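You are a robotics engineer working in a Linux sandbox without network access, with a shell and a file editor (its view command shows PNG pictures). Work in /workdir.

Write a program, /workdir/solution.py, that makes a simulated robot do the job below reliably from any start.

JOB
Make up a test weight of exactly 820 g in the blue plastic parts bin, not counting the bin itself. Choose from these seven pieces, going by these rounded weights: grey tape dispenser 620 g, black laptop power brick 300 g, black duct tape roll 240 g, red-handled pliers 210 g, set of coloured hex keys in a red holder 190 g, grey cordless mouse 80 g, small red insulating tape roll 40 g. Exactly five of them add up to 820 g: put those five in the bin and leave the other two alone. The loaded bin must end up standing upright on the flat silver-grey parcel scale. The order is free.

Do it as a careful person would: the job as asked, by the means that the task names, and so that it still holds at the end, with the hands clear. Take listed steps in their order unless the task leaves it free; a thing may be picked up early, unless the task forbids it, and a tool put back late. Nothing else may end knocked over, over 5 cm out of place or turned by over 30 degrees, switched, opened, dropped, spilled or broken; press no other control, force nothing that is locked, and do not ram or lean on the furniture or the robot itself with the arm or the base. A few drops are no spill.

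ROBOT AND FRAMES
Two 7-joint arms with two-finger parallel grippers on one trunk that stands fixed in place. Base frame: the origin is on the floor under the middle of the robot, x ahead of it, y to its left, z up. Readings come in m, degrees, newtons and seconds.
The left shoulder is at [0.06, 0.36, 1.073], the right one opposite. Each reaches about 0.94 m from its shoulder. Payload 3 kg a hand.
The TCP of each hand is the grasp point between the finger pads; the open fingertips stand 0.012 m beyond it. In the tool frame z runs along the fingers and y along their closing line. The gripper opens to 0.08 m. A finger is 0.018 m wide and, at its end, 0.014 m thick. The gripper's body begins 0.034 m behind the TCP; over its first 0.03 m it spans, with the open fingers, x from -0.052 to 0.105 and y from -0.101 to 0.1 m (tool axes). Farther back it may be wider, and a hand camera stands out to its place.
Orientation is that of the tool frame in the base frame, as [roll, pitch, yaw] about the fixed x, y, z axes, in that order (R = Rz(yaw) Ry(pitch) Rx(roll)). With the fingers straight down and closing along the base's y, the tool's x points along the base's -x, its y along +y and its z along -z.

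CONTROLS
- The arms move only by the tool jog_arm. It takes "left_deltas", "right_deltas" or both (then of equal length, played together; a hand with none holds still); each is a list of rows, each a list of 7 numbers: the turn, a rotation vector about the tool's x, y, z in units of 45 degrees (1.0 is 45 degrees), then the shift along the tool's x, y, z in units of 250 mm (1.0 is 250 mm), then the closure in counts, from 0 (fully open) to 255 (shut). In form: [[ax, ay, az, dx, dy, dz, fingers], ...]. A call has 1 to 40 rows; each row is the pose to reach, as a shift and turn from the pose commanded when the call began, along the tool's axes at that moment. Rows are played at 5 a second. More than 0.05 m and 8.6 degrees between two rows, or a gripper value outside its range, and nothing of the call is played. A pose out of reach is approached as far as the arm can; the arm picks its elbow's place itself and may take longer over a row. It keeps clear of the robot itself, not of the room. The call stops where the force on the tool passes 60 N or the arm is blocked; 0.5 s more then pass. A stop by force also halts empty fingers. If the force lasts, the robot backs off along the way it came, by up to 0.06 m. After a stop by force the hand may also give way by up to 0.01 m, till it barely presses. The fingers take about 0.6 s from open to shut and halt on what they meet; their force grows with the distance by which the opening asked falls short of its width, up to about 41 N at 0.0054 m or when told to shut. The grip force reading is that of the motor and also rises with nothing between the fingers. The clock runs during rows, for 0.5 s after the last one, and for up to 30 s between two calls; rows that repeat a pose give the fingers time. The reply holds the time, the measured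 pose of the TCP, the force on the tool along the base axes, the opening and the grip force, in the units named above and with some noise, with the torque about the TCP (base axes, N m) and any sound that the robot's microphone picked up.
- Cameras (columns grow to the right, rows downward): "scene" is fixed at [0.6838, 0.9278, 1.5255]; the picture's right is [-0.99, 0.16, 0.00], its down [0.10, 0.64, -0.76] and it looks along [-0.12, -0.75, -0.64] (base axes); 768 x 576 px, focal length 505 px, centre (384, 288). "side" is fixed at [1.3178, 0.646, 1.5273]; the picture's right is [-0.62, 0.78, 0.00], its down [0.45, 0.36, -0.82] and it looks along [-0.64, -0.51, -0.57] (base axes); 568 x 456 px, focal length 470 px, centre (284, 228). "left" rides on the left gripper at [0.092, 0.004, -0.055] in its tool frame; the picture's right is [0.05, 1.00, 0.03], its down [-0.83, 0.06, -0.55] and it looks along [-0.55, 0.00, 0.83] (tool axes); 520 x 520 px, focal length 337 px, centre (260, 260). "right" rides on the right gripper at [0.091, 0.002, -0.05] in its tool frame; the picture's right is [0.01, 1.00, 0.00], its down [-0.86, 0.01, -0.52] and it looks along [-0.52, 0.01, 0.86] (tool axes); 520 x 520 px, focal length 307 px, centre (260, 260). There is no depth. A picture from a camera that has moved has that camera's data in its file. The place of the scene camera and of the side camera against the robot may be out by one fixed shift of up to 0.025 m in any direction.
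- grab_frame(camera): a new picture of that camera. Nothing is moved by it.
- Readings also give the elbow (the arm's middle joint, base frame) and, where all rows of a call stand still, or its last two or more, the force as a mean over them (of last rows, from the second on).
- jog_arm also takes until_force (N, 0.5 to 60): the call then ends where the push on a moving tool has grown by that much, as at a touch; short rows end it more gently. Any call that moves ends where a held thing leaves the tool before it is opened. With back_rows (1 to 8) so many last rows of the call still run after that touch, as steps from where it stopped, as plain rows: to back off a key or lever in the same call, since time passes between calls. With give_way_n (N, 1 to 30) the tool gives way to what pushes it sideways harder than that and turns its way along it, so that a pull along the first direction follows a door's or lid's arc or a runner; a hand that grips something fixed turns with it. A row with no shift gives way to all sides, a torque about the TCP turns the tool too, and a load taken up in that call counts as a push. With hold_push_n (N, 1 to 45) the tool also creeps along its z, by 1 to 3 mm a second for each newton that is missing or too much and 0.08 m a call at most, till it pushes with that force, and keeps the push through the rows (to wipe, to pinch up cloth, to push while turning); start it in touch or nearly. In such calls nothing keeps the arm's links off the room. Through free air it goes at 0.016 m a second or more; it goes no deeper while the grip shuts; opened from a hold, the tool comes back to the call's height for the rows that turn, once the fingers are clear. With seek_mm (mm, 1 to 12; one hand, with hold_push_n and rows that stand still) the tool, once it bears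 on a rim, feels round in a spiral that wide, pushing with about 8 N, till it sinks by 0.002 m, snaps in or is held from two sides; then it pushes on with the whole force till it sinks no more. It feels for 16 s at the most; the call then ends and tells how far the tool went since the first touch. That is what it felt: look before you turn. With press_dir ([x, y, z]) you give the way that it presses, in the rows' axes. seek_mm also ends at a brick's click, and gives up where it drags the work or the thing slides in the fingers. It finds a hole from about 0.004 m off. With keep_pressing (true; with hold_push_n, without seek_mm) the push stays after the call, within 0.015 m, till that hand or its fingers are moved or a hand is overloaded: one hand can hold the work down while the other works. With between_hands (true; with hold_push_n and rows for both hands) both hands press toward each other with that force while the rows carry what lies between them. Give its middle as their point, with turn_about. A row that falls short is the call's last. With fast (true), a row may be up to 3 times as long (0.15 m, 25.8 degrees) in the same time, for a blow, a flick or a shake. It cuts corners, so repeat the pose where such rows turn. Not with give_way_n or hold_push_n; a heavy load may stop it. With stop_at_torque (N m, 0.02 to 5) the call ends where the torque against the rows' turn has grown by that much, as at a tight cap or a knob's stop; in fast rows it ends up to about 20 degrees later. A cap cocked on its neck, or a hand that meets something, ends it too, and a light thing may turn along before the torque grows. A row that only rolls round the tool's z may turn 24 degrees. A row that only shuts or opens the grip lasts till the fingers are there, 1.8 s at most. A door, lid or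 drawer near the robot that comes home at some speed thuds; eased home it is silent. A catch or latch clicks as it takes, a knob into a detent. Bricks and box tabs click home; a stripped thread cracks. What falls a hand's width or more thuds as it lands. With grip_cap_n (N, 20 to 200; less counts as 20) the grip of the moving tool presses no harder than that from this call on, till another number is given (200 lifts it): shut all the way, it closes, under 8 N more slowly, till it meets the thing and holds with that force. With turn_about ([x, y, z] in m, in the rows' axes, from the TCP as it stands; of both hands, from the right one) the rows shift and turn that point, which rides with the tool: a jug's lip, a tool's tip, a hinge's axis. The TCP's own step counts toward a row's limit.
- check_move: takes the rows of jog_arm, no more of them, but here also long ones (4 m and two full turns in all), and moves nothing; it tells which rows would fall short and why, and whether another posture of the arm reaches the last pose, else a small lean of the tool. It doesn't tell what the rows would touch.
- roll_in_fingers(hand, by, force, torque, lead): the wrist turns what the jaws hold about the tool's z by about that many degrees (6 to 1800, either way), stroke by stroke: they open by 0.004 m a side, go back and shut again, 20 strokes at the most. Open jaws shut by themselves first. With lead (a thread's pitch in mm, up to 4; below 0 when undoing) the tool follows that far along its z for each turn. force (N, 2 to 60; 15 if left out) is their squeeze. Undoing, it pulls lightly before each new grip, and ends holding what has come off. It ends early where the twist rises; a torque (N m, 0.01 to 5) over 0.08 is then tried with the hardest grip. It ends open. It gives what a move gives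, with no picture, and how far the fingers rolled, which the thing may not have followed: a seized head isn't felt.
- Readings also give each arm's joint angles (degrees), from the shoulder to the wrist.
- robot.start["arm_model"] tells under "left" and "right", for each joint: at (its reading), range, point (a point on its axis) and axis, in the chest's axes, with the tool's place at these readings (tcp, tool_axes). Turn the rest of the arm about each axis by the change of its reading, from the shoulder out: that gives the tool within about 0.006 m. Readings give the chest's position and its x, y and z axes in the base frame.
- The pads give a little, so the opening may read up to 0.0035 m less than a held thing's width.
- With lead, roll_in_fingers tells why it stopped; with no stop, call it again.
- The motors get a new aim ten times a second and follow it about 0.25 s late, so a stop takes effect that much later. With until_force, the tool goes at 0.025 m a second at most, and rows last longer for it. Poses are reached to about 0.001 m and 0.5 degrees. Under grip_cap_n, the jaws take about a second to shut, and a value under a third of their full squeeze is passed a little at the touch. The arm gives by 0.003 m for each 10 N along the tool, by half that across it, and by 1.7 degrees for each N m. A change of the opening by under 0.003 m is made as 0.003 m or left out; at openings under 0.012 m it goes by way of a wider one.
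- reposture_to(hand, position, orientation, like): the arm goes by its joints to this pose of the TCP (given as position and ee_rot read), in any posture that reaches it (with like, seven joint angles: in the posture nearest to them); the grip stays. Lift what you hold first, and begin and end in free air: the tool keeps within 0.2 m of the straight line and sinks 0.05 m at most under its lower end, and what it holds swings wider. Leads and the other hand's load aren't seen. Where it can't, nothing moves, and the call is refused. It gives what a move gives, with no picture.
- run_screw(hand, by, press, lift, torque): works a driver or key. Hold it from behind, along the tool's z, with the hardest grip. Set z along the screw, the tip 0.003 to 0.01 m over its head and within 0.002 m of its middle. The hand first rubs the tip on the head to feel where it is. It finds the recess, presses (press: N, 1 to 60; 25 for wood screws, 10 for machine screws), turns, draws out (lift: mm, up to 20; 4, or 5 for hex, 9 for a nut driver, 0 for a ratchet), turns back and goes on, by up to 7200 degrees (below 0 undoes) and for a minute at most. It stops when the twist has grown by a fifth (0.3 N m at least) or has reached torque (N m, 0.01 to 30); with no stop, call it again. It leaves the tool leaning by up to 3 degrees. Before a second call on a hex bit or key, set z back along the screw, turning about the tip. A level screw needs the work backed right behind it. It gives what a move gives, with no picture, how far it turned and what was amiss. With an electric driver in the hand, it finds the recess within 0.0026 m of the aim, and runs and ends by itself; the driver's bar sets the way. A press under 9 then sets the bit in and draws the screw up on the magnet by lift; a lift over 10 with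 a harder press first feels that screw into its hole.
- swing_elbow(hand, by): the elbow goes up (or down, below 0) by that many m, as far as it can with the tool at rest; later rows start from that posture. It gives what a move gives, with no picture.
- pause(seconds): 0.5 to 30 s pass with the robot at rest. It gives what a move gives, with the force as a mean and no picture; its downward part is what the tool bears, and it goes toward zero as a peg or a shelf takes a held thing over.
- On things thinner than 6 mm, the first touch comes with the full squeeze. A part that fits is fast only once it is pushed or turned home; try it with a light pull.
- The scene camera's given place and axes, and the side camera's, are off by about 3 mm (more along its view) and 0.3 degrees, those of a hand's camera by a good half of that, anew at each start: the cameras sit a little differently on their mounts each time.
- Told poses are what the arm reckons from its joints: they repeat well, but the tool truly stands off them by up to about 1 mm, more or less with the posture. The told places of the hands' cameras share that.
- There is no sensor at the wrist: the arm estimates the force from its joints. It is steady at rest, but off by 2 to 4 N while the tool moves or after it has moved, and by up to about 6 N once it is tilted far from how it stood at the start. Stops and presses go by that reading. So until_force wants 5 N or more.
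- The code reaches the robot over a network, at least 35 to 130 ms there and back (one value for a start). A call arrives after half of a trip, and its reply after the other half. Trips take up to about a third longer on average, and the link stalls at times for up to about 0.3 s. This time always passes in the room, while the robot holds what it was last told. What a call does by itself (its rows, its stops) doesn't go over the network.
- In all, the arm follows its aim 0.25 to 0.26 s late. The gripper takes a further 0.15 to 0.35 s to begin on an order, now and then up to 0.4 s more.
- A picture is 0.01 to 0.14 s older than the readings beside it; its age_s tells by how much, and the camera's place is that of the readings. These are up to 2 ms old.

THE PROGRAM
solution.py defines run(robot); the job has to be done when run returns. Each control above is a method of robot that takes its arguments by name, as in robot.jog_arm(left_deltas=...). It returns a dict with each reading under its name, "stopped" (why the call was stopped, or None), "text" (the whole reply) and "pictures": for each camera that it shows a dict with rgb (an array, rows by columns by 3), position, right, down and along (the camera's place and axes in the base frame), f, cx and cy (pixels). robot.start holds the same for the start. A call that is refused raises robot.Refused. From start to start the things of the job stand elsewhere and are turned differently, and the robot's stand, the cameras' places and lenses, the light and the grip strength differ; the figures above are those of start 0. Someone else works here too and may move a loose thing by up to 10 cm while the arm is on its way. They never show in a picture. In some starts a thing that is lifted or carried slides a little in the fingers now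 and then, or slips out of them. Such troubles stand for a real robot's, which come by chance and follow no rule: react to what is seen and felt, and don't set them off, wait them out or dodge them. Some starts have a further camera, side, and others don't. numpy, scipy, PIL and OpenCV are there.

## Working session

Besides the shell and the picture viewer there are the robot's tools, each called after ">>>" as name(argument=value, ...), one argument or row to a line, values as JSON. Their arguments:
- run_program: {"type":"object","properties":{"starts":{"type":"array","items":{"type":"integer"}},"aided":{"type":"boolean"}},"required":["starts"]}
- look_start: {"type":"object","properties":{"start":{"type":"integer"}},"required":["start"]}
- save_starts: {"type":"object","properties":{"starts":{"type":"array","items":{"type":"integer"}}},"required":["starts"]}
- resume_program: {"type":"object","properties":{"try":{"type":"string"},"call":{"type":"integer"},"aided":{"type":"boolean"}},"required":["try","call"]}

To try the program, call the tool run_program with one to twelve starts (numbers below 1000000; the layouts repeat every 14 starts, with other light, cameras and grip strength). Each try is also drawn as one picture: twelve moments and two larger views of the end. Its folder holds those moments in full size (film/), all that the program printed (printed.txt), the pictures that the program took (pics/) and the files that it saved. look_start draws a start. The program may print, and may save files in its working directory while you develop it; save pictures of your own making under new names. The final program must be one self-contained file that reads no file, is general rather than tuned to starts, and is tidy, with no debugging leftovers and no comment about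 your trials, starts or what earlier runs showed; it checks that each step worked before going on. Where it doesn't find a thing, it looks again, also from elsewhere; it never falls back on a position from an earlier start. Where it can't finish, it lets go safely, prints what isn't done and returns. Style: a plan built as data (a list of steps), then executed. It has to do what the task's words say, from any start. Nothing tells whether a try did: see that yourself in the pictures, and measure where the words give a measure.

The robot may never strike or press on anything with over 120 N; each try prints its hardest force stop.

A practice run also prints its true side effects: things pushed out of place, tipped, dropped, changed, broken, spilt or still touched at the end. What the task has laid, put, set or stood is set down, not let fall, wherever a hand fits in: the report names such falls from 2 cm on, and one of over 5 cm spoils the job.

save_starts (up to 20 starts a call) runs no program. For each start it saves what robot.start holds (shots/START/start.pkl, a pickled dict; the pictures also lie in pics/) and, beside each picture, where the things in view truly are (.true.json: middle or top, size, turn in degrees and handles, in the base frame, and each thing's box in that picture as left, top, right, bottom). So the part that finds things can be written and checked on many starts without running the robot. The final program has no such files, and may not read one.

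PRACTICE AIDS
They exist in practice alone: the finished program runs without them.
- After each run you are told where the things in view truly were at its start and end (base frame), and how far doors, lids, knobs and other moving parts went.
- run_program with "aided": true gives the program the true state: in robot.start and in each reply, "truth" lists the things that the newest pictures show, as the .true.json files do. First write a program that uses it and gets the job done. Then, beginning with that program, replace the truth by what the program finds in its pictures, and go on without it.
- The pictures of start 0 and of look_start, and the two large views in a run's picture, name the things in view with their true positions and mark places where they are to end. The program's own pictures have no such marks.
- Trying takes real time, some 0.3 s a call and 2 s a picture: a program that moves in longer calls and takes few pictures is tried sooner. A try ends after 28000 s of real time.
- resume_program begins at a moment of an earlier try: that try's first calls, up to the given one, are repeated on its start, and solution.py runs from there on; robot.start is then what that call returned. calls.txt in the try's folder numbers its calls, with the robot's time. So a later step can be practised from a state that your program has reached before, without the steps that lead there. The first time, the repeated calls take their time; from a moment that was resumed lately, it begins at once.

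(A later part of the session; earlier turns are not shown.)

```bash
cd /workdir/dev; wc -l main.py job.py harness.py; cat job.py
```

```text
  706 main.py
  646 job.py
   59 harness.py
 1411 total


# ----------------------------------------------------------------- working

# Poses from which each hand surveys the table, as (x, y, z, yaw, roll, pitch).
SURVEY = {
    "left": [(.52, .12, 1.2, 0, 0, 5), (.52, .38, 1.2, 0, 0, 5), (.52, .64, 1.2, 0, 0, 5), (.67, .71, 1.18, -80, 0, 0),
             (.77, .56, 1.18, -150, 0, 15), (.79, .34, 1.18, -165, 0, 15), (.75, .12, 1.18, -180, 0, 15)],
    "right": [(.54, -.44, 1.2, -10, 0, 0), (.52, -.24, 1.2, 0, 0, 5), (.52, -.05, 1.2, 0, 0, 5), (.66, -.05, 1.18, 90, 0, 0),
              (.75, -.12, 1.18, 180, 0, 15), (.79, -.38, 1.18, 165, 0, 15), (.72, -.42, 1.18, 90, 0, 10)],
}
LENS = np.array([.089, 0, -.052])  # the hand camera, and the ray on which the fingers hide least, in the tool frame
GAZE = np.array([-.47, 0, .883])
FINGERTIP = .0122                  # how far the fingers reach beyond the TCP
INSIDE = np.dstack([*np.mgrid[-.066:.067:.002, -.108:.109:.002], np.full((67, 109), .04)])  # a 2 mm grid in the bin

# grip: the tool's pose in the thing's frame; opening: 0 if the thing is to be dragged, not lifted;
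# goal: where it is to be left, if not in the bin.
Grasp = namedtuple("Grasp", "cost name arm grip width opening goal")
Fit = namedtuple("Fit", "quality name frame")


def cheapest(options):
    return min(options, key=lambda option: option[0])


def mirrored(frame, side, axis):
    """A pose mirrored, if side is -1, across one of the axes in which it is given."""
    flip = np.ones(4)
    flip[axis] = side
    return np.diag(flip) @ frame @ np.diag([1, side, 1, 1])


def same_way(frame, before):
    return min((frame, frame @ pose(yaw=180)), key=lambda turned: apart(turned, before))


def clearly_better(fit, others):
    return max([fit, *others], key=lambda other: other.quality + .1 * (other is fit))


def over(name, frame, other, margin):
    """Whether a pose lies over a thing, give or take a margin."""
    return (abs(apply(inv(frame), other[:3, 3])) < corners(name).max(0) + margin)[:2].all()


def around(frame, radius):
    return norm(ZONE - frame[:2, 3], axis=-1) < radius


def footprint(name, frame, part):
    """The cells under the middle part of a thing."""
    cells = np.zeros(ZONE.shape[:2], np.uint8)
    fill(cells, (apply(frame, part * corners(name))[:, 1::-1] - ZONE[0, 0, ::-1]) / CELL, 1)
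    return cells > 0


class Job:
    """What the robot knows about the table, and the steps that it can take there."""

    def __init__(self, robot):
        self.arms = [Arm(robot, "left"), Arm(robot, "right")]
        self.loader = None  # the arm beside the scale
        self.side = 1       # over which long wall of the bin its camera hangs
        self.ground = self.table = self.clutter = None
        self.ends = None    # of the table along y; there may be walls beyond them
        self.views, self.surveyed, self.where, self.spaces = {}, {}, {}, {}
        self.loaded = []
        self.contents = None  # how the inside of the bin looked with these pieces in it
        self.left_at_bin = {}  # things that left the hand in or close to the bin
        self.bin_checked = False  # from close by, since the last survey
        self.failures = []  # poses of the hand from which nothing came
        self.letdowns = {name: [] for name in TITLES}  # places where a thing was looked or reached for in vain
        self.dropped = set()
        self.held = self.grasp = None
        self.tilt = 0       # of what is held

    # -- keeping track

    def note(self, name, frame):
        self.where = {other: place for other, place in self.where.items() if kind(other) != kind(name)} | {name: frame}
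        self.spaces = {without: space for without, space in self.spaces.items() if without == name}

    def as_it_lies(self, name):
        return next(other for other in self.where if kind(other) == kind(name))

    def space(self, without=None):
        if without not in self.spaces:
            known = {name: frame for name, frame in self.where.items() if name != without}
            self.spaces[without] = Space(self.ground, self.clutter, known)
        return self.spaces[without]

    def cost(self, arm, tool, opening, without=None):
        """How awkward a pose of the hand is: well under 1 if it is in reach and clear of everything."""
        strain, space = arm.strain(tool), self.space(without)
        if strain >= 10:
            return 10 * strain
        fingers, bulk = apply(tool, finger_points(opening)), arm.bulk(tool)
        overhang = max(self.ends[0] - bulk[:, 1].min(), bulk[:, 1].max() - self.ends[1])
        depth = self.ground - min(fingers[:, 2].min(), bulk[:, 2].min() - .006)
        return (strain + space.risk(fingers, .008) + space.risk(bulk, .025) + (max(0, overhang - .045) / .02) ** 2
                + max(0, depth) / .002 + sum(apart(tool, other) < .012 for other in self.failures))

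    def vacant(self, name):
        """The cells on and about the table in which no other known thing lies."""
        cells = ndimage.distance_transform_edt(~self.table) * CELL < (.04 if name in PIECES else .16)
        for other, frame in self.where.items():
            if kind(other) not in (kind(name), "scale") and (name, other) != ("scale", "bin") and other not in self.loaded:
                cells &= ~footprint(other, frame, .8)
        if name in PIECES and kind(name) not in self.dropped | set(self.left_at_bin):
            cells &= ~footprint("scale", self.where["scale"], 1)
        return cells

    def slot(self, name):
        return self.where["bin"] @ mirrored(PIECES[name].slot, self.side, 0)

    # -- getting about

    def travel(self, arm, goal):
        """Takes the hand to a pose, over whatever is in the way.  What it holds is raised no sooner than need be."""
        for other in self.arms:
            if other is not arm and goal is not arm.rest and apart(other.at, other.rest) > .01:
                self.travel(other, other.rest)
        tips = finger_points(max(arm.gap, arm.opening))
        carrying = self.held and arm is self.grasp.arm
        if carrying:
            tips = np.vstack([tips, apply(inv(self.grasp.grip), underside(self.held))])
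        lowest = arm.at[2, 3] if carrying else max(arm.at[2, 3], goal[2, 3])

        def at_height(tool, height):
            return arm.drawn_in(up(tool, height - tool[2, 3]))

        def room(tool):
            points = np.vstack([apply(tool, tips), arm.bulk(tool)])
            return 1 if self.clutter is None else self.space(self.held).clearance(points)

        def safe_height(tool):
            margin = .07 if self.held == "bin" else .035
            if carrying and self.held != "bin":  # a piece may leave a tight place by edging away from it
                margin = np.clip(room(arm.at) - .003 + .15 * norm((tool - arm.at)[:2, 3]), .012, margin)
            trials = lowest + np.arange(0, .41, .01)
            return next((height for height in trials if room(at_height(tool, height)) > margin), trials[-1])

        way = [arm.at] + arm.route(arm.at, goal, .03)
        heights = [safe_height(tool) for tool in way]
        heights = np.maximum.accumulate(ndimage.maximum_filter1d(heights, 3 if carrying else 99))
        way = [at_height(tool, height) for tool, height in zip(way, heights)]
        if not carrying:
            arm.tuck_elbow()
        if carrying or room(goal) < .012:
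            arm.move(*way)
            arm.feel(arm.drawn_in(goal))
        else:
            arm.move(*way, arm.drawn_in(goal))

    # -- looking

    def tour(self, arm):
        """Pictures from all round an arm's half of the table."""
        views = []
        for place in SURVEY[arm.side]:
            self.travel(arm, pose(*place) @ DOWN)
            if arm.opening < arm.OPEN - .002:
                arm.set_opening(arm.OPEN)
            views.append(arm.look())
        return views

    def laid_flat(self, name, frame):
        """A pose brought down level on the table, or on the scale if it is over that."""
        on_scale = name != "scale" and "scale" in self.where and over("scale", self.where["scale"], frame, 0)
        return pose(*frame[:2, 3], self.ground + PLATE * on_scale, heading(frame))

    def locate(self, name, views, before, radius):
        """The best fit of a thing, on any of its faces, within a radius of where it was before, if that is known."""
        if name != "bin":
            views = [view.hiding("bin", self.where["bin"]) for view in views]

        def rate(face, frame):
            doubts = sum(norm((frame - place)[:2, 3]) < .05 for place in self.letdowns[kind(name)]) * (len(views) > 1)
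            if kind(name) not in self.dropped:
                doubts += (face != name) / 2 + (before is not None and norm((frame - before)[:2, 3]) > .16)
            return Fit(quality(face, frame, views) - .25 * doubts, face, frame)

        def fit(face, frame):
            return rate(face, refine(face, frame, views))

        allowed, best = self.vacant(name), Fit(-np.inf, name, before)
        if before is not None:
            allowed &= around(before, min(radius, .14) if name == "scale" else radius)
            best = fit(name, before)
            if best.quality > 1.25 and apart(best.frame, before) < .012:
                return best
        found = [max((rate(face, self.laid_flat(name, frame)) for frame in search(face, views, self.ground, allowed)),
                     key=lambda rough: rough.quality) for face in SHAPES if kind(face) == kind(name)]
        best = clearly_better(best, [fit(face, frame) for _, face, frame in found])
        if name == "scale" and before is None:
            return best._replace(frame=facing(best.frame, views))
        return best if before is None or kind(name) in ("bin", "pliers") else best._replace(frame=same_way(best.frame, before))

    def prop_up(self, name, views):
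        """Checks whether a thing that has fallen rests partly on something beside it.  The mouse is too round to tell."""
        frame, face = self.where[name], kind(name)
        if face == "mouse" or self.space(name).clearance(apply(frame, underside(name))) > .012:
            return
        if face != "bin":
            views = [view.hiding("bin", self.where["bin"]) for view in views]
        fits = []
        for lift, turn in itertools.product((.005, .022), (0, 180)):
            way = refine(face, frame @ pose(z=lift, yaw=turn), views, propped=True)
            sunk = max(0, self.ground - apply(way, underside(face))[:, 2].min())
            if way[2, 2] > .85 and sunk < .012:
                fits.append(Fit(quality(face, way, views), face, up(way, sunk)))
        fit = self.surveyed[face] = clearly_better(Fit(quality(name, frame, views), name, frame), fits)
        self.note(fit.name, fit.frame)
        DBG("propped", fit.name, fit.frame, fit.quality, np.degrees(np.arccos(min(1, fit.frame[2, 2]))))

    def map_table(self):
        """Finds the things in the pictures of the last tours, and what else is in the way."""
        views = sum(self.views.values(), [])
        self.table = table_top(views, self.ground)
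        self.ends = ZONE[self.table][:, 1].min(), ZONE[self.table][:, 1].max()
        names = [self.as_it_lies(name) if self.where else name for name in TITLES]
        before = {name: self.laid_flat(name, frame) for name, frame in self.where.items()}
        self.where = {name: self.where[name] for name in self.loaded}
        for name in names:
            if name not in self.loaded:
                fit = self.surveyed[kind(name)] = self.locate(name, views, before.get(name), 2)
                self.note(fit.name, fit.frame)
                DBG("survey", fit.name, fit.frame, fit.quality)
        for name in self.dropped - set(map(kind, self.loaded)):
            self.prop_up(self.as_it_lies(name), views)
        self.clutter, self.spaces = clutter_map(views, self.ground, self.table, self.where), {}

    def look_at(self, arm, target, yaw, distance):
        """A picture of a point from as straight above as the arm manages."""
        options = []
        for turn, pitch, more in itertools.product(range(-180, 180, 30), (28, 15, 0, -15), (0, .06, .12, .18)):
            tool = pose(*target, yaw + turn, pitch=pitch) @ DOWN @ pose(*-(LENS + (distance + more) * GAZE))
            options.append((self.cost(arm, up(tool, -.02), arm.OPEN) + 10 * (arm.strain(tool) >= 10)
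                            + abs(turn) / 500 + (28 - pitch) / 200 + 2 * more, tool))
        self.travel(arm, cheapest(options)[1])
        if arm.opening < arm.OPEN:
            arm.set_opening(arm.OPEN)
        return arm.look()

    def inspect(self, arm, name, yaw):
        """Measures where a thing is from close by, and looks about from higher up if it has gone."""
        distance = near = .34 if name == "scale" else .23
        for _ in range(5):
            name = self.as_it_lies(name)
            before = self.where[name]
            view = self.look_at(arm, up(before, corners(name)[:, 2].max())[:3, 3], yaw, distance)
            fit = self.locate(name, [view], before, .65 * distance)
            DBG("inspect", fit.name, fit.frame, fit.quality)
            earlier = self.surveyed[kind(name)]
            confirmed = apart(fit.frame, earlier.frame) < .012 and earlier.quality > .8
            if fit.quality > (.7 if confirmed else 1 if distance == near else .8):
                self.note(fit.name, fit.frame)
                if distance == near and apart(fit.frame, before) < .025:
                    return view
                distance = near
            elif distance == near:
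                distance = .44
            else:
                break
        self.letdowns[kind(name)].append(self.surveyed[kind(name)].frame)
        raise Trouble(f"the {title(name)} cannot be made out")

    # -- picking up and setting down

    def approach(self, name, choose):
        """Brings a hand over a thing, ready for the grasp that choose gives for it where it now lies."""
        for _ in range(5):
            name = self.as_it_lies(name)
            grasp, before = choose(name), self.where[name]
            self.inspect(grasp.arm, name, heading(before @ grasp.grip @ DOWN))
            frame = self.where.get(name)
            if frame is None or apart(frame, before) > .015:
                continue
            DBG("grasp", name, None, grasp.cost, grasp.arm.side, (grasp.grip @ DOWN)[:3, 3], Rotation.from_matrix((grasp.grip @ DOWN)[:3, :3]).as_euler("ZXY", degrees=True), grasp.opening, None if grasp.goal is None else (grasp.goal[:2, 3], round(heading(grasp.goal))))
            if grasp.cost >= 100:
                raise Trouble(f"the {title(name)} cannot be reached")
            grasp.arm.opening = grasp.opening
            self.travel(grasp.arm, up(frame @ grasp.grip, .06))
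            views = [grasp.arm.look()]
            now = refine(name, frame, views)
            there, nearby = quality(name, frame, views), quality(name, now, views)
            DBG("hover", name, now, apart(now, frame), there, nearby)
< truncated lines 294-365 >
...(name) @ pose(yaw=turn), .165 - piece.slot[2, 3], lean)
        DBG("short", name, None, short)
        if self.slipped() or short > .03:
            raise Trouble(f"the {title(name)} did not go down into the bin")
        self.let_go(self.slot(name) @ tilted(lean), .006)
        if not self.seen_in_bin(name):
            raise Trouble(f"the {title(name)} cannot be seen in the bin")

    def let_go(self, frame, play):
        name, arm, self.held = self.held, self.grasp.arm, None
        self.note(name, frame)
        if over("bin", self.where["bin"], frame, .07):
            self.left_at_bin[kind(name)] = name
        arm.set_opening(arm.gap + play)
        arm.rise(.045)

    def recover(self):
        """Leaves both hands empty after trouble: what is still held goes back to where it came from."""
        if not self.held:
            return
        arm, origin = self.grasp.arm, self.where.pop(self.held, None)
        arm.set_opening(0)
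        if not self.slipped() and origin is not None:
            arm.rise(.03)
            self.set_down(origin)
            return
        if not self.slipped():
            arm.feel(up(arm.at, self.ground - arm.at[2, 3]))
        self.dropped.add(kind(self.held))
        self.let_go(self.laid_flat(self.held, arm.at @ inv(self.grasp.grip)), .012)

    # -- choosing grasps

    def entry_cost(self, name, slot, grip):
        """How awkward it is to lower a piece into its slot with a grip."""
        piece = PIECES[name]
        return max(self.cost(self.loader, slot @ tilted(angle) @ grip, piece.width, "bin") for angle in set(piece.tilts))

    def loading_cost(self, frame, side):
        """How awkward it is to fill a bin that stands at a pose."""
        return sum(min(self.entry_cost(name, frame @ mirrored(PIECES[name].slot, side, 0), mirrored(hold, side, 1) @ DOWN)
                       for hold in PIECES[name].holds) for name in LOADING_ORDER)

    def bin_grasp(self, name):
        """A pinch on a long wall, to stand the bin across the scale and clear of its button."""
        options, opening = [], .05
        for turn, skew, shift in itertools.product((90, -90), (0, -8, 8, 16, 24), (0, .012, -.012, .024, -.024)):
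            goal = self.where["scale"] @ pose(0, .014 - min(skew, 0) / 1000, PLATE, turn + skew) @ pose(0, shift)
            base = (min(self.loading_cost(goal, side) for side in (1, -1)) + abs(skew) / 200 + 5 * abs(shift)
                    + self.space(name).risk(apply(up(goal, .03), underside(name)), .02))
            for wall, yaw, pitch in itertools.product((.0735, -.0735), (90, -90), (0, 12, -12)):
                grip = pose(wall, 0, .105 if pitch else .097, yaw, pitch=pitch) @ DOWN
                tools = self.where[name] @ grip, goal @ grip
                swing = abs(self.loader.twist(tools[0]) - self.loader.twist(tools[1]))
                cost = base + sum(self.cost(self.loader, tool, opening, name) for tool in tools) + swing / 1000 + abs(pitch) / 30
                options.append(Grasp(cost, name, self.loader, grip, .003, opening, goal))
        return cheapest(options)

    def loading_grips(self, name):
        """The grips with which a piece can be put in its slot, each with its cost."""
        piece, grips = PIECES[name], []
        for hold in piece.holds:
            grip = mirrored(hold, self.side, 1) @ DOWN
            cost = max(self.loader.strain(self.slot(name) @ tilted(angle) @ grip) for angle in piece.tilts)
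            grips += [(cost, pose(yaw=turn) @ grip) for turn in piece.turns]
        least = cheapest(grips)[0]
        return [(cost - least, grip) for cost, grip in grips if cost < least + 1]

    def loading_grasp(self, name, frame):
        """The grasp with which a piece that lies at a pose goes straight into the bin."""
        piece = PIECES[name]
        opening = piece.width + .016
        return cheapest(Grasp(cost + max(self.cost(self.loader, frame @ tilted(angle) @ grip, opening, name)
                                         for angle in {0, piece.tilts[1]}),
                              name, self.loader, grip, piece.width, opening, None)
                        for cost, grip in self.loading_grips(name))

    def free_spots(self, name):
        """Poses on the bare table from which a piece can go into the bin, each with its cost."""
        inland = ndimage.distance_transform_edt(self.table)[::8, ::8] * CELL > .11
        spots = []
        for place in ZONE[::8, ::8][inland & (norm(ZONE[::8, ::8] - [.62, 0], axis=-1) < .22)]:
            for yaw in range(0, max(PIECES[name].turns[1:2] or [360]), 30):
                frame = pose(*place, self.ground, yaw)
                crowding = self.space(name).risk(apply(frame, underside(name)), .05)
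                if crowding < .9:
                    spots.append((crowding + 2 * self.loading_grasp(name, frame).cost, frame))
        if not spots:
            raise Trouble("there is no free place on the table")
        return sorted(spots, key=lambda spot: spot[0])

    def pinches(self, name):
        """The best ways of picking a piece up where it lies.  Far out, the hand has to lean or grip askew."""
        piece, styles, grasps = PIECES[name], [], []
        for (x, yaw, width), skew, pitch, play in itertools.product(
                piece.pinches, (0, 12, -12, 24, -24), (0, 14, -14, 22, -22, 28, -28, 38, 48), (.016, .008)):
            opening = (width + .018 * abs(np.sin(np.radians(skew)))) / np.cos(np.radians(skew)) + play
            bias = abs(skew) / 60 + abs(pitch) / 200 + 4 * abs(x) + (x / .045) ** 4 + 10 * (.016 - play)
            if opening < Arm.OPEN + .001:
                styles += [(bias, x, yaw + turn + skew, pitch, width, opening) for turn in {*piece.turns, 180}]
        least, height = np.inf, corners(name)[:, 2].max()
        for bias, x, yaw, pitch, width, opening in sorted(styles):
            if bias > least + .3:
                break
            grip = pose(x, yaw=yaw, pitch=pitch) @ DOWN
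            fingers = apply(grip, finger_points(opening))
            grip = up(grip, max(max(.003, height - .038) - fingers[:, 2].min(),
                                self.ground + .003 - apply(self.where[name], fingers)[:, 2].min()))
            for arm in self.arms:
                cost = bias + self.cost(arm, self.where[name] @ grip, opening, name)
                grasps.append(Grasp(cost, name, arm, grip, width, opening, None))
                least = min(least, cost)
        return sorted(grasps, key=lambda grasp: grasp.cost)[:25]

    def dragging(self, name, target):
        """The best way to slide a piece 8 cm towards a target, with the closed fingers pressed on its top."""
        frame, options = self.where[name], []
        top = apply(frame, np.array([.03 * (kind(name) == "pliers"), 0, corners(name)[:, 2].max()]))
        for bearing in np.radians(range(0, 360, 30)):
            shifts = [pose(far * np.cos(bearing), far * np.sin(bearing)) for far in (.02, .04, .06, .08)]
            goal = self.laid_flat(name, shifts[-1] @ frame)
            base = (2 + 8 * (norm((goal - target)[:2, 3]) - norm((frame - target)[:2, 3]))
                    + max(self.space(name).risk(apply(shift @ frame, underside(name)), .01) for shift in shifts))
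            for arm, yaw, pitch in itertools.product(self.arms, range(0, 360, 20), (0, 20, -20, 35, -30, 48)):
                tool = pose(*top, yaw, pitch=pitch) @ DOWN @ pose(.009 * np.sign(pitch), 0, -FINGERTIP)
                cost = base + abs(pitch) / 200 + max(self.cost(arm, at, 0, name) for at in (tool, shifts[-1] @ tool))
                options.append(Grasp(cost, name, arm, inv(frame) @ tool, 0, 0, goal))
        return cheapest(options)

    def piece_grasp(self, name):
        """The grasp for the bin if the piece lies well for it, else one that takes it to a better place."""
        frame = self.where[name]
        best = self.loading_grasp(name, frame)
        if best.opening > Arm.OPEN or frame[2, 2] < .999 or abs(frame[2, 3] - self.ground) > .004:
            best = best._replace(cost=np.inf)
        if best.cost < .35:
            return best
        spots = self.free_spots(name)
        for pinch, (cost, goal) in itertools.product(self.pinches(name), spots):
            cost += .3 + pinch.cost
            for turn in PIECES[name].turns:
                if cost < best.cost:
                    end = goal @ pose(yaw=turn)
                    more = self.cost(pinch.arm, end @ pinch.grip, pinch.width + .012, name)
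                    best = cheapest([best, pinch._replace(cost=cost + more, goal=end)])
        return best if best.cost < 1.3 else cheapest([best, self.dragging(name, spots[0][1])])

    # -- checking the bin

    def check_bin(self):
        """Makes sure that the bin stands on the scale and off the button, and tells how its inside looks."""
        view = self.inspect(self.loader, "bin", heading(self.slot("brick")))
        self.bin_checked = self.bin_on_scale()
        if not self.bin_checked:
            raise Trouble("the bin does not stand well on the scale")
        layers = {colour: view.shows(colour) for colour in view.maps} | {"light": cv2.GaussianBlur(view.light, (0, 0), 2)}
        return {key: view.sample(layer, apply(self.where["bin"], INSIDE)) for key, layer in layers.items()}

    def bin_on_scale(self):
        scale, frame = self.where["scale"], self.where["bin"]
        return norm((frame - scale)[:2, 3]) < .04 and abs(apply(inv(frame) @ scale, BUTTON)[0]) > .085

    def seen_in_bin(self, name):
        """Counts a piece as loaded if a patch of its colour has appeared in the bin."""
        colour, area = PIECES[name].patch
        before, now = self.contents, self.check_bin()
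        lighter = now["light"] - before["light"]
        fresh = (now[colour] > .5) & ((before[colour] < .5) | (lighter > np.median(lighter) + .35))
        DBG("loaded", name, self.slot(name), ndimage.binary_opening(fresh).sum() * .04 / area)
        if ndimage.binary_opening(fresh).sum() * .04 > area / 2:
            self.loaded.append(name)
            self.note(name, self.slot(name) @ tilted(PIECES[name].tilts[0]))
            self.contents = now
        return name in self.loaded

    # -- the steps of the plan

    def survey(self):
        self.bin_checked = False
        self.views.clear()
        self.views = {arm: self.tour(arm) for arm in self.arms}
        if self.ground is None:
            for arm, views in self.views.items():
                arm.palette = palette(views)
                for view in views:
                    view.classify(*arm.palette)
            self.ground = table_height(sum(self.views.values(), []))
        self.map_table()
        self.loader = min(self.arms, key=lambda arm: norm(self.where["scale"][:3, 3] - arm.shoulder))

    def feel_table(self):
        """Touches the table for its exact height, and trims the cameras by that."""
        inland = ndimage.distance_transform_edt(self.table & (abs(ZONE[..., 1]) < .7))[::6, ::6] * CELL > .07
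        tools = [pose(*place, self.ground + FINGERTIP, yaw) @ DOWN for place in ZONE[::6, ::6][inland] for yaw in (0, 90, -90)]
        _, arm, tool = cheapest((self.cost(arm, tool, .03) + self.space().risk(arm.bulk(tool), .06) + abs(tool[1, 3]) / 4
                                 + self.space().risk(apply(tool, finger_points(.03)), .06), arm, tool)
                                for arm in self.arms for tool in tools if arm.strain(tool) < 1)
        arm.opening = .02
        self.travel(arm, up(tool, .06))
        short = arm.feel(up(tool, .01), *arm.route(up(tool, .01), up(tool, -.015), .002))
        ground = arm.at[2, 3] - FINGERTIP
        arm.rise(.08)
        if not .003 < short < .025:
            raise Trouble("the hand did not meet the table where it was seen")
        self.ground, self.where = ground, {}
        for arm, views in self.views.items():
            change = camera_offset(views, self.ground)
            arm.offset += change
            for view in views:
                view.eye += view.tool[:3, :3] @ change
        self.map_table()

    def move_bin(self):
        if not self.bin_on_scale():
            self.inspect(self.loader, "scale", heading(self.where["scale"]) + 90)
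            self.pick(self.approach("bin", self.bin_grasp))
            self.lift()
            self.set_down(self.grasp.goal)
            self.survey()
        if not self.loaded:
            self.side = min((1, -1), key=lambda side: self.loading_cost(self.where["bin"], side))
        contents = self.check_bin()
        self.contents = self.contents or contents

    def load(self, name):
        if not self.bin_checked:
            self.move_bin()
        if name in self.left_at_bin and self.seen_in_bin(self.left_at_bin[name]):
            return
        for _ in range(5):
            grasp = self.approach(name, self.piece_grasp)
            if grasp.goal is None:
                self.pick(grasp)
                self.put_in()
                return
            if grasp.opening:
                self.pick(grasp)
                self.lift()
                self.set_down(grasp.goal)
            else:
                self.drag(grasp)
        raise Trouble(f"the {title(name)} cannot be brought to a good place")

    def clear_hands(self):
        for arm in self.arms:
            self.travel(arm, arm.rest)


# vital: the steps that follow make no sense without this one.
Step = namedtuple("Step", "text action arguments vital")
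PLAN = [
    Step("look over the table", Job.survey, (), True),
    Step("feel the height of the table", Job.feel_table, (), True),
    Step("stand the bin on the scale", Job.move_bin, (), True),
    *(Step(f"put the {title(name)} in the bin", Job.load, (name,), False) for name in LOADING_ORDER),
]
FINISH = Step("take the hands away", Job.clear_hands, (), False)
PATIENCE = 12  # a slip uses up one of these, other trouble two


def carry_out(job, step, errors):
    """Tries a step till it works.  After trouble the hands are emptied and the table is looked over anew."""
    setbacks = 0
    while setbacks < PATIENCE:
        try:
            job.recover()
            if setbacks and step.action not in (Job.survey, Job.clear_hands):
                job.survey()
            step.action(job, *step.arguments)
            return True
        except errors as trouble:
            print(f"Trying to {step.text}: {trouble}.")
            setbacks += 1 if isinstance(trouble, Slip) else 2
    return False


def run(robot):
    job, errors, done = Job(robot), (Trouble, robot.Refused), []
    for step in PLAN:
        if carry_out(job, step, errors):
            done.append(step)
        elif step.vital:
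            break
    if carry_out(job, FINISH, errors):
        done.append(FINISH)
    left = [step.text for step in PLAN + [FINISH] if step not in done]
    print("Not done: " + "; ".join(left) + "." if left else "The bin stands on the scale with the five pieces in it.")
```

```bash
cd /workdir/dev; cat lg.sh pv.py harness.py build.sh ed.py; ls ../runs | tail -10
```

```text
#!/bin/bash
# lg.sh run start regex
grep -E "$3" /workdir/runs/$(printf %03d $1)_start$2/log.txt | grep -v tour | sed -E 's/<(deliver|look_at|inspect|set_down|pick|move_bin|load|approach)//g; s/np.float64//g; s/ +/ /g' | cut -c1-${4:-170}
import sys,pickle,glob,re,cv2
from mont import mont
def folder(n):
    n=str(n)
    if '_' in n: a,b=n.split('_'); return glob.glob(f'/workdir/runs/{int(a):03d}_start{b}')[0]
    return glob.glob(f'/workdir/runs/{int(n):03d}_*')[0]
def load(n):
    P=pickle.load(open((n if '/' in str(n) else folder(n))+'/pics.pkl','rb'))
    for p in P:
        if 'jpg' in p: p['rgb']=cv2.imdecode(p['jpg'],1)
    return P
if __name__=='__main__':
    P=[(n,i,p) for n in sys.argv[1].split(',') for i,p in enumerate(load(n)) if re.search(sys.argv[2],f"#{i} {p['tag']} {p['cam']}")]
    mont([p['rgb'][...,::-1].copy() for n,i,p in P],'/workdir/view/a.jpg',int(sys.argv[3]),float(sys.argv[4]),[f"{n} {i} {p['tag'].split('<')[0]}" for n,i,p in P]); print(len(P))

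# ---- dev harness
import re, resource, pickle as _pk, sys as _sys, time as _time
LOG=open('log.txt','w',buffering=1); PICS=[]; TRUTH={}
NAMES=dict(bin='parts bin',scale='parcel scale',brick='laptop power brick',keys='hex key set',pliers='pliers',mouse='cordless mouse',tape='insulating tape')
NAMES.update({n:NAMES[kind(n)] for n in SHAPES}); DROP=0.0
def true(n):
    t=TRUTH[NAMES[n]]; return pose(*t['centre'][:2],t['centre'][2]-t['size'][2]/2,t['yaw']+dict(bin=180,mouse=90).get(n,0))@pose(0,.008*(n=='pliers'))
def _stack():
    f=_sys._getframe(2); out=[]; name=''
    while f:
        if 'self' in f.f_locals and type(f.f_locals['self']).__name__=='Job':
            out.append(f.f_code.co_name); name=name or f.f_locals.get('name') or f.f_locals['self'].held or ''
        f=f.f_back
    return '<'.join(out[:3])+' '+str(name),name
class _Spy:
    def __init__(s,r): s.rng=np.random.default_rng(int(r.start['left_position'][0]*1e4)); s.drops={}; s.r=r; s.start=r.start; s.last=r.start; s.n=0; s.note(r.start)
    def note(s,r):
        for t in r.get('truth',[]): TRUTH[t['name']]=t
    def __getattr__(s,k):
        f=getattr(s.r,k)
        if k=='Refused': return f
        def call(**kw):
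            tag,name=_stack(); key=next(iter(kw))
            if k=='jog_arm' and tag.startswith('travel<deliver') and 'until_force' not in kw and kw[key][0][6]==255 and len(kw[key])>6 and s.drops.get(kind(name),0)<2 and s.rng.random()<DROP:
                s.drops[kind(name)]=s.drops.get(kind(name),0)+1; n=int(s.rng.integers(2,len(kw[key])-2)); R=kw[key]; c=key.split('_')[0]
                o=int(max(0,255*(1-(s.last[c+'_finger_gap']+.004)/.08))); w=s.rng.choice([-1,0,0,0,1])*.18*(name!='bin')
                f(**{key:R[:n]}); f(**{key:[[w*min(i,4),0,0,0,0,0,o] for i in range(1,8)]}); r=f(**{key:[[-w*i,0,0,0,0,0,255] for i in range(1,5)]}); r['stopped']='forced drop): the held thing left the tool'; s.n+=2
            else: r=f(**kw)
            s.note(r); s.n+=1; A=lambda v,m=1:np.round(np.array(v)*m,1).tolist()
            if k=='grab_frame':
                c=kw['camera']; T=pose(*s.last[c+'_position']); T[:3,:3]=Rotation.from_euler('xyz',s.last[c+'_ee_rot'],degrees=True).as_matrix()
                p=dict(r['pictures'][c]); p.update(tag=tag,cam=c,tool=T,gap=s.last[c+'_finger_gap'],truth=dict(TRUTH),call=s.n); p['jpg']=cv2.imencode('.png',p.pop('rgb'))[1]; PICS.append(p)
                x=''
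                if name in NAMES and NAMES[name] in TRUTH:
                    t=TRUTH[NAMES[name]]; x=f"true in tool {A((inv(T@DOWN)@[*t['centre'],1])[:3],1000)} yaw {wrap(heading(true(name))-heading(T@DOWN)):.0f} tilt {t['tilt']} at {t['centre']} {t['yaw']}"+('' if any(q['name']==t['name'] for q in r['truth']) else ' STALE')
                print(f'{s.n:3d}   pic#{len(PICS)-1} {c[0]} {tag}',x,file=LOG)
            else:
                s.last=r; c='left' if 'left_deltas' in kw or kw.get('hand')=='left' else 'right'
                print(f"{s.n:3d} t{r['t']:.0f} {c[0]} {tag}",A(r[c+'_position'],1000),'F',r[c+'_wrist_force'],'gap',r[c+'_finger_gap'],r[c+'_grasp_force'],'E%d'%(1000*abs(r[c+'_elbow'][1])),'J',[round(a) for a in r[c+'_joint angles']],k*(k!='jog_arm'),*re.findall('hardest press.*',r['text']),'STOP '+str(r['stopped'])[:40] if r['stopped'] else '',*[(q,r[q]) for q in r if 'reach' in q or 'sound' in q or 'heard' in q],file=LOG)
            return r
        return call
_run=run; _print=print
def print(*a,**k):
    _print(*a,**k)
    if 'file' not in k: _print('>>>',*a,file=LOG)
def run(robot):
    try: _run(_Spy(robot))
    finally:
        _pk.dump(PICS,open('pics.pkl','wb')); print('RSS',resource.getrusage(0).ru_maxrss//1000,'cpu',_time.process_time(),file=LOG)
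def DBG(what,name=None,frame=None,*more):
    if name is None: return
    np.set_printoptions(precision=3,suppress=True,linewidth=250); x=''
    if frame is not None:
        x=f'at {frame[:3,3]} {heading(frame):.0f}'
        if NAMES.get(name) in TRUTH:
            t=TRUTH[NAMES[name]]; x+=f' err {np.round((frame-true(name))[:3,3]*1000,1)} {wrap(heading(frame)-heading(true(name))):.0f}'
            if what=='loaded': x+=f" in bin {np.round((inv(true('bin'))@[*t['centre'],1])[:3]*1000)} tilt {t['tilt']}"
    print('  ##',what,name,x,*[round(float(m),3) if isinstance(m,(float,np.floating)) else m for m in more],file=LOG)
#!/bin/bash
cd /workdir/dev
if [ "$1" = final ]; then cat main.py job.py | grep -v 'DBG(' > ../solution.py; else cat main.py job.py harness.py > ../solution.py; fi
python3 -m py_compile ../solution.py && rm -rf ../__pycache__; wc -l ../solution.py
class F:
    def __init__(s,f): s.f=f; s.t=open(f).read()
    def sub(s,old,new,n=1):
        assert s.t.count(old)==n,(old,s.t.count(old)); s.t=s.t.replace(old,new)
    def between(s,a,b,new):
        i=s.t.index(a); k=s.t.index(b,i); s.t=s.t[:i]+new+s.t[k:]
    def save(s): open(s.f,'w').write(s.t)
m=F('/workdir/dev/main.py'); j=F('/workdir/dev/job.py'); h=F('/workdir/dev/harness.py')
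def save(): m.save(); j.save(); h.save()
026_start146
026_start147
027_start121
027_start135
027_start141
027_start148
027_start149
027_start150
027_start151
027_start152
```

```bash
cd /workdir/dev; sed -n 285,372p job.py
```

```text
            views = [grasp.arm.look()]
            now = refine(name, frame, views)
            there, nearby = quality(name, frame, views), quality(name, now, views)
            DBG("hover", name, now, apart(now, frame), there, nearby)
            moved = apart(now, frame) > (.025 if name == "bin" else .013) and nearby > there + .1
            if max(there, nearby) > .7 and not moved:
                return grasp
            self.failures.append(frame @ grasp.grip)
        self.letdowns[kind(name)].append(self.surveyed[kind(name)].frame)
        raise Trouble(f"the {title(name)} cannot be found in the same place twice")

    def pick(self, grasp):
        name, arm, tool = grasp.name, grasp.arm, self.where[grasp.name] @ grasp.grip
        self.failures.append(tool)
        if arm.feel(tool) > .003:
            raise Trouble(f"the hand met something on its way down to the {title(name)}")
        arm.set_opening(0)
        DBG(arm.look())
        if not .6 * grasp.width < arm.gap + .001 < grasp.opening - .003:
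            arm.set_opening(grasp.opening)
            self.letdowns[kind(name)].append(self.where[name])
            raise Trouble(f"the fingers missed the {title(name)}")
        self.failures.pop()
        self.held, self.grasp, self.tilt = name, grasp._replace(width=arm.gap), 0
        self.left_at_bin.pop(kind(name), None)

    def drag(self, grasp):
        name, arm, tool = grasp.name, grasp.arm, self.where[grasp.name] @ grasp.grip
        self.failures.append(tool)
        if arm.feel(up(tool, -.015)) < .035:
            arm.wipe(pose(*(grasp.goal - self.where[name])[:2, 3]) @ arm.at)
            self.note(name, grasp.goal)
        arm.rise(.04)

    def slipped(self):
        return self.grasp.arm.gap < .6 * self.grasp.width

    def lift(self, tilt=0):
        """Raises what is held, after tilting it up about its far end."""
        frame, arm, grip = self.where[self.held], self.grasp.arm, self.grasp.grip
        self.tilt = tilt
        if tilt:
            arm.move(*(frame @ tilted(angle) @ grip for angle in np.linspace(0, tilt, 12)))
        arm.rise(.03)
        DBG(arm.look())
        if self.slipped():
            raise Slip(f"the {title(self.held)} did not come up with the hand")

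    def deliver(self, goal, height, lean=0):
        """Carries what is held to a height over a pose and lowers it there.  Tells how far above it came to a halt."""
        arm = self.grasp.arm
        way = [goal @ tilted(angle) @ self.grasp.grip for angle in range(self.tilt, lean - 1, -1)]
        self.travel(arm, up(way[0], height))
        DBG(arm.look())
        short = arm.feel(way[0])
        if self.tilt > lean and short < .03:
            short = arm.feel(*(up(tool, short + .004) for tool in way), way[-1])
        return short

    def set_down(self, goal):
        """Carries what is held to a pose, lowers it till it stands and lets go."""
        name, arm = self.held, self.grasp.arm
        short = self.deliver(up(goal, .004), .035)
        arm.feel(*arm.route(arm.at, up(arm.at, -.04), .002))
        if self.slipped() or short > (.045 if name == "bin" else .03):
            raise Trouble(f"the {title(name)} did not come down freely")
        self.let_go(goal, .012)

    def put_in(self):
        """Carries what is held over the bin, lowers it into its slot, lets go and looks that it is there."""
        name, piece, grip = self.held, PIECES[self.held], self.grasp.grip
        lean, tilt = piece.tilts
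        turn = cheapest((apart(pose(yaw=turn) @ grip, mirrored(hold, self.side, 1) @ DOWN), turn)
                        for turn in piece.turns for hold in piece.holds)[1]
        self.lift(tilt)
        short = self.deliver(self.slot(name) @ pose(yaw=turn), .165 - piece.slot[2, 3], lean)
        DBG("short", name, None, short)
        if self.slipped() or short > .03:
            raise Trouble(f"the {title(name)} did not go down into the bin")
        self.let_go(self.slot(name) @ tilted(lean), .006)
        if not self.seen_in_bin(name):
            raise Trouble(f"the {title(name)} cannot be seen in the bin")

    def let_go(self, frame, play):
        name, arm, self.held = self.held, self.grasp.arm, None
        self.note(name, frame)
        if over("bin", self.where["bin"], frame, .07):
            self.left_at_bin[kind(name)] = name
```

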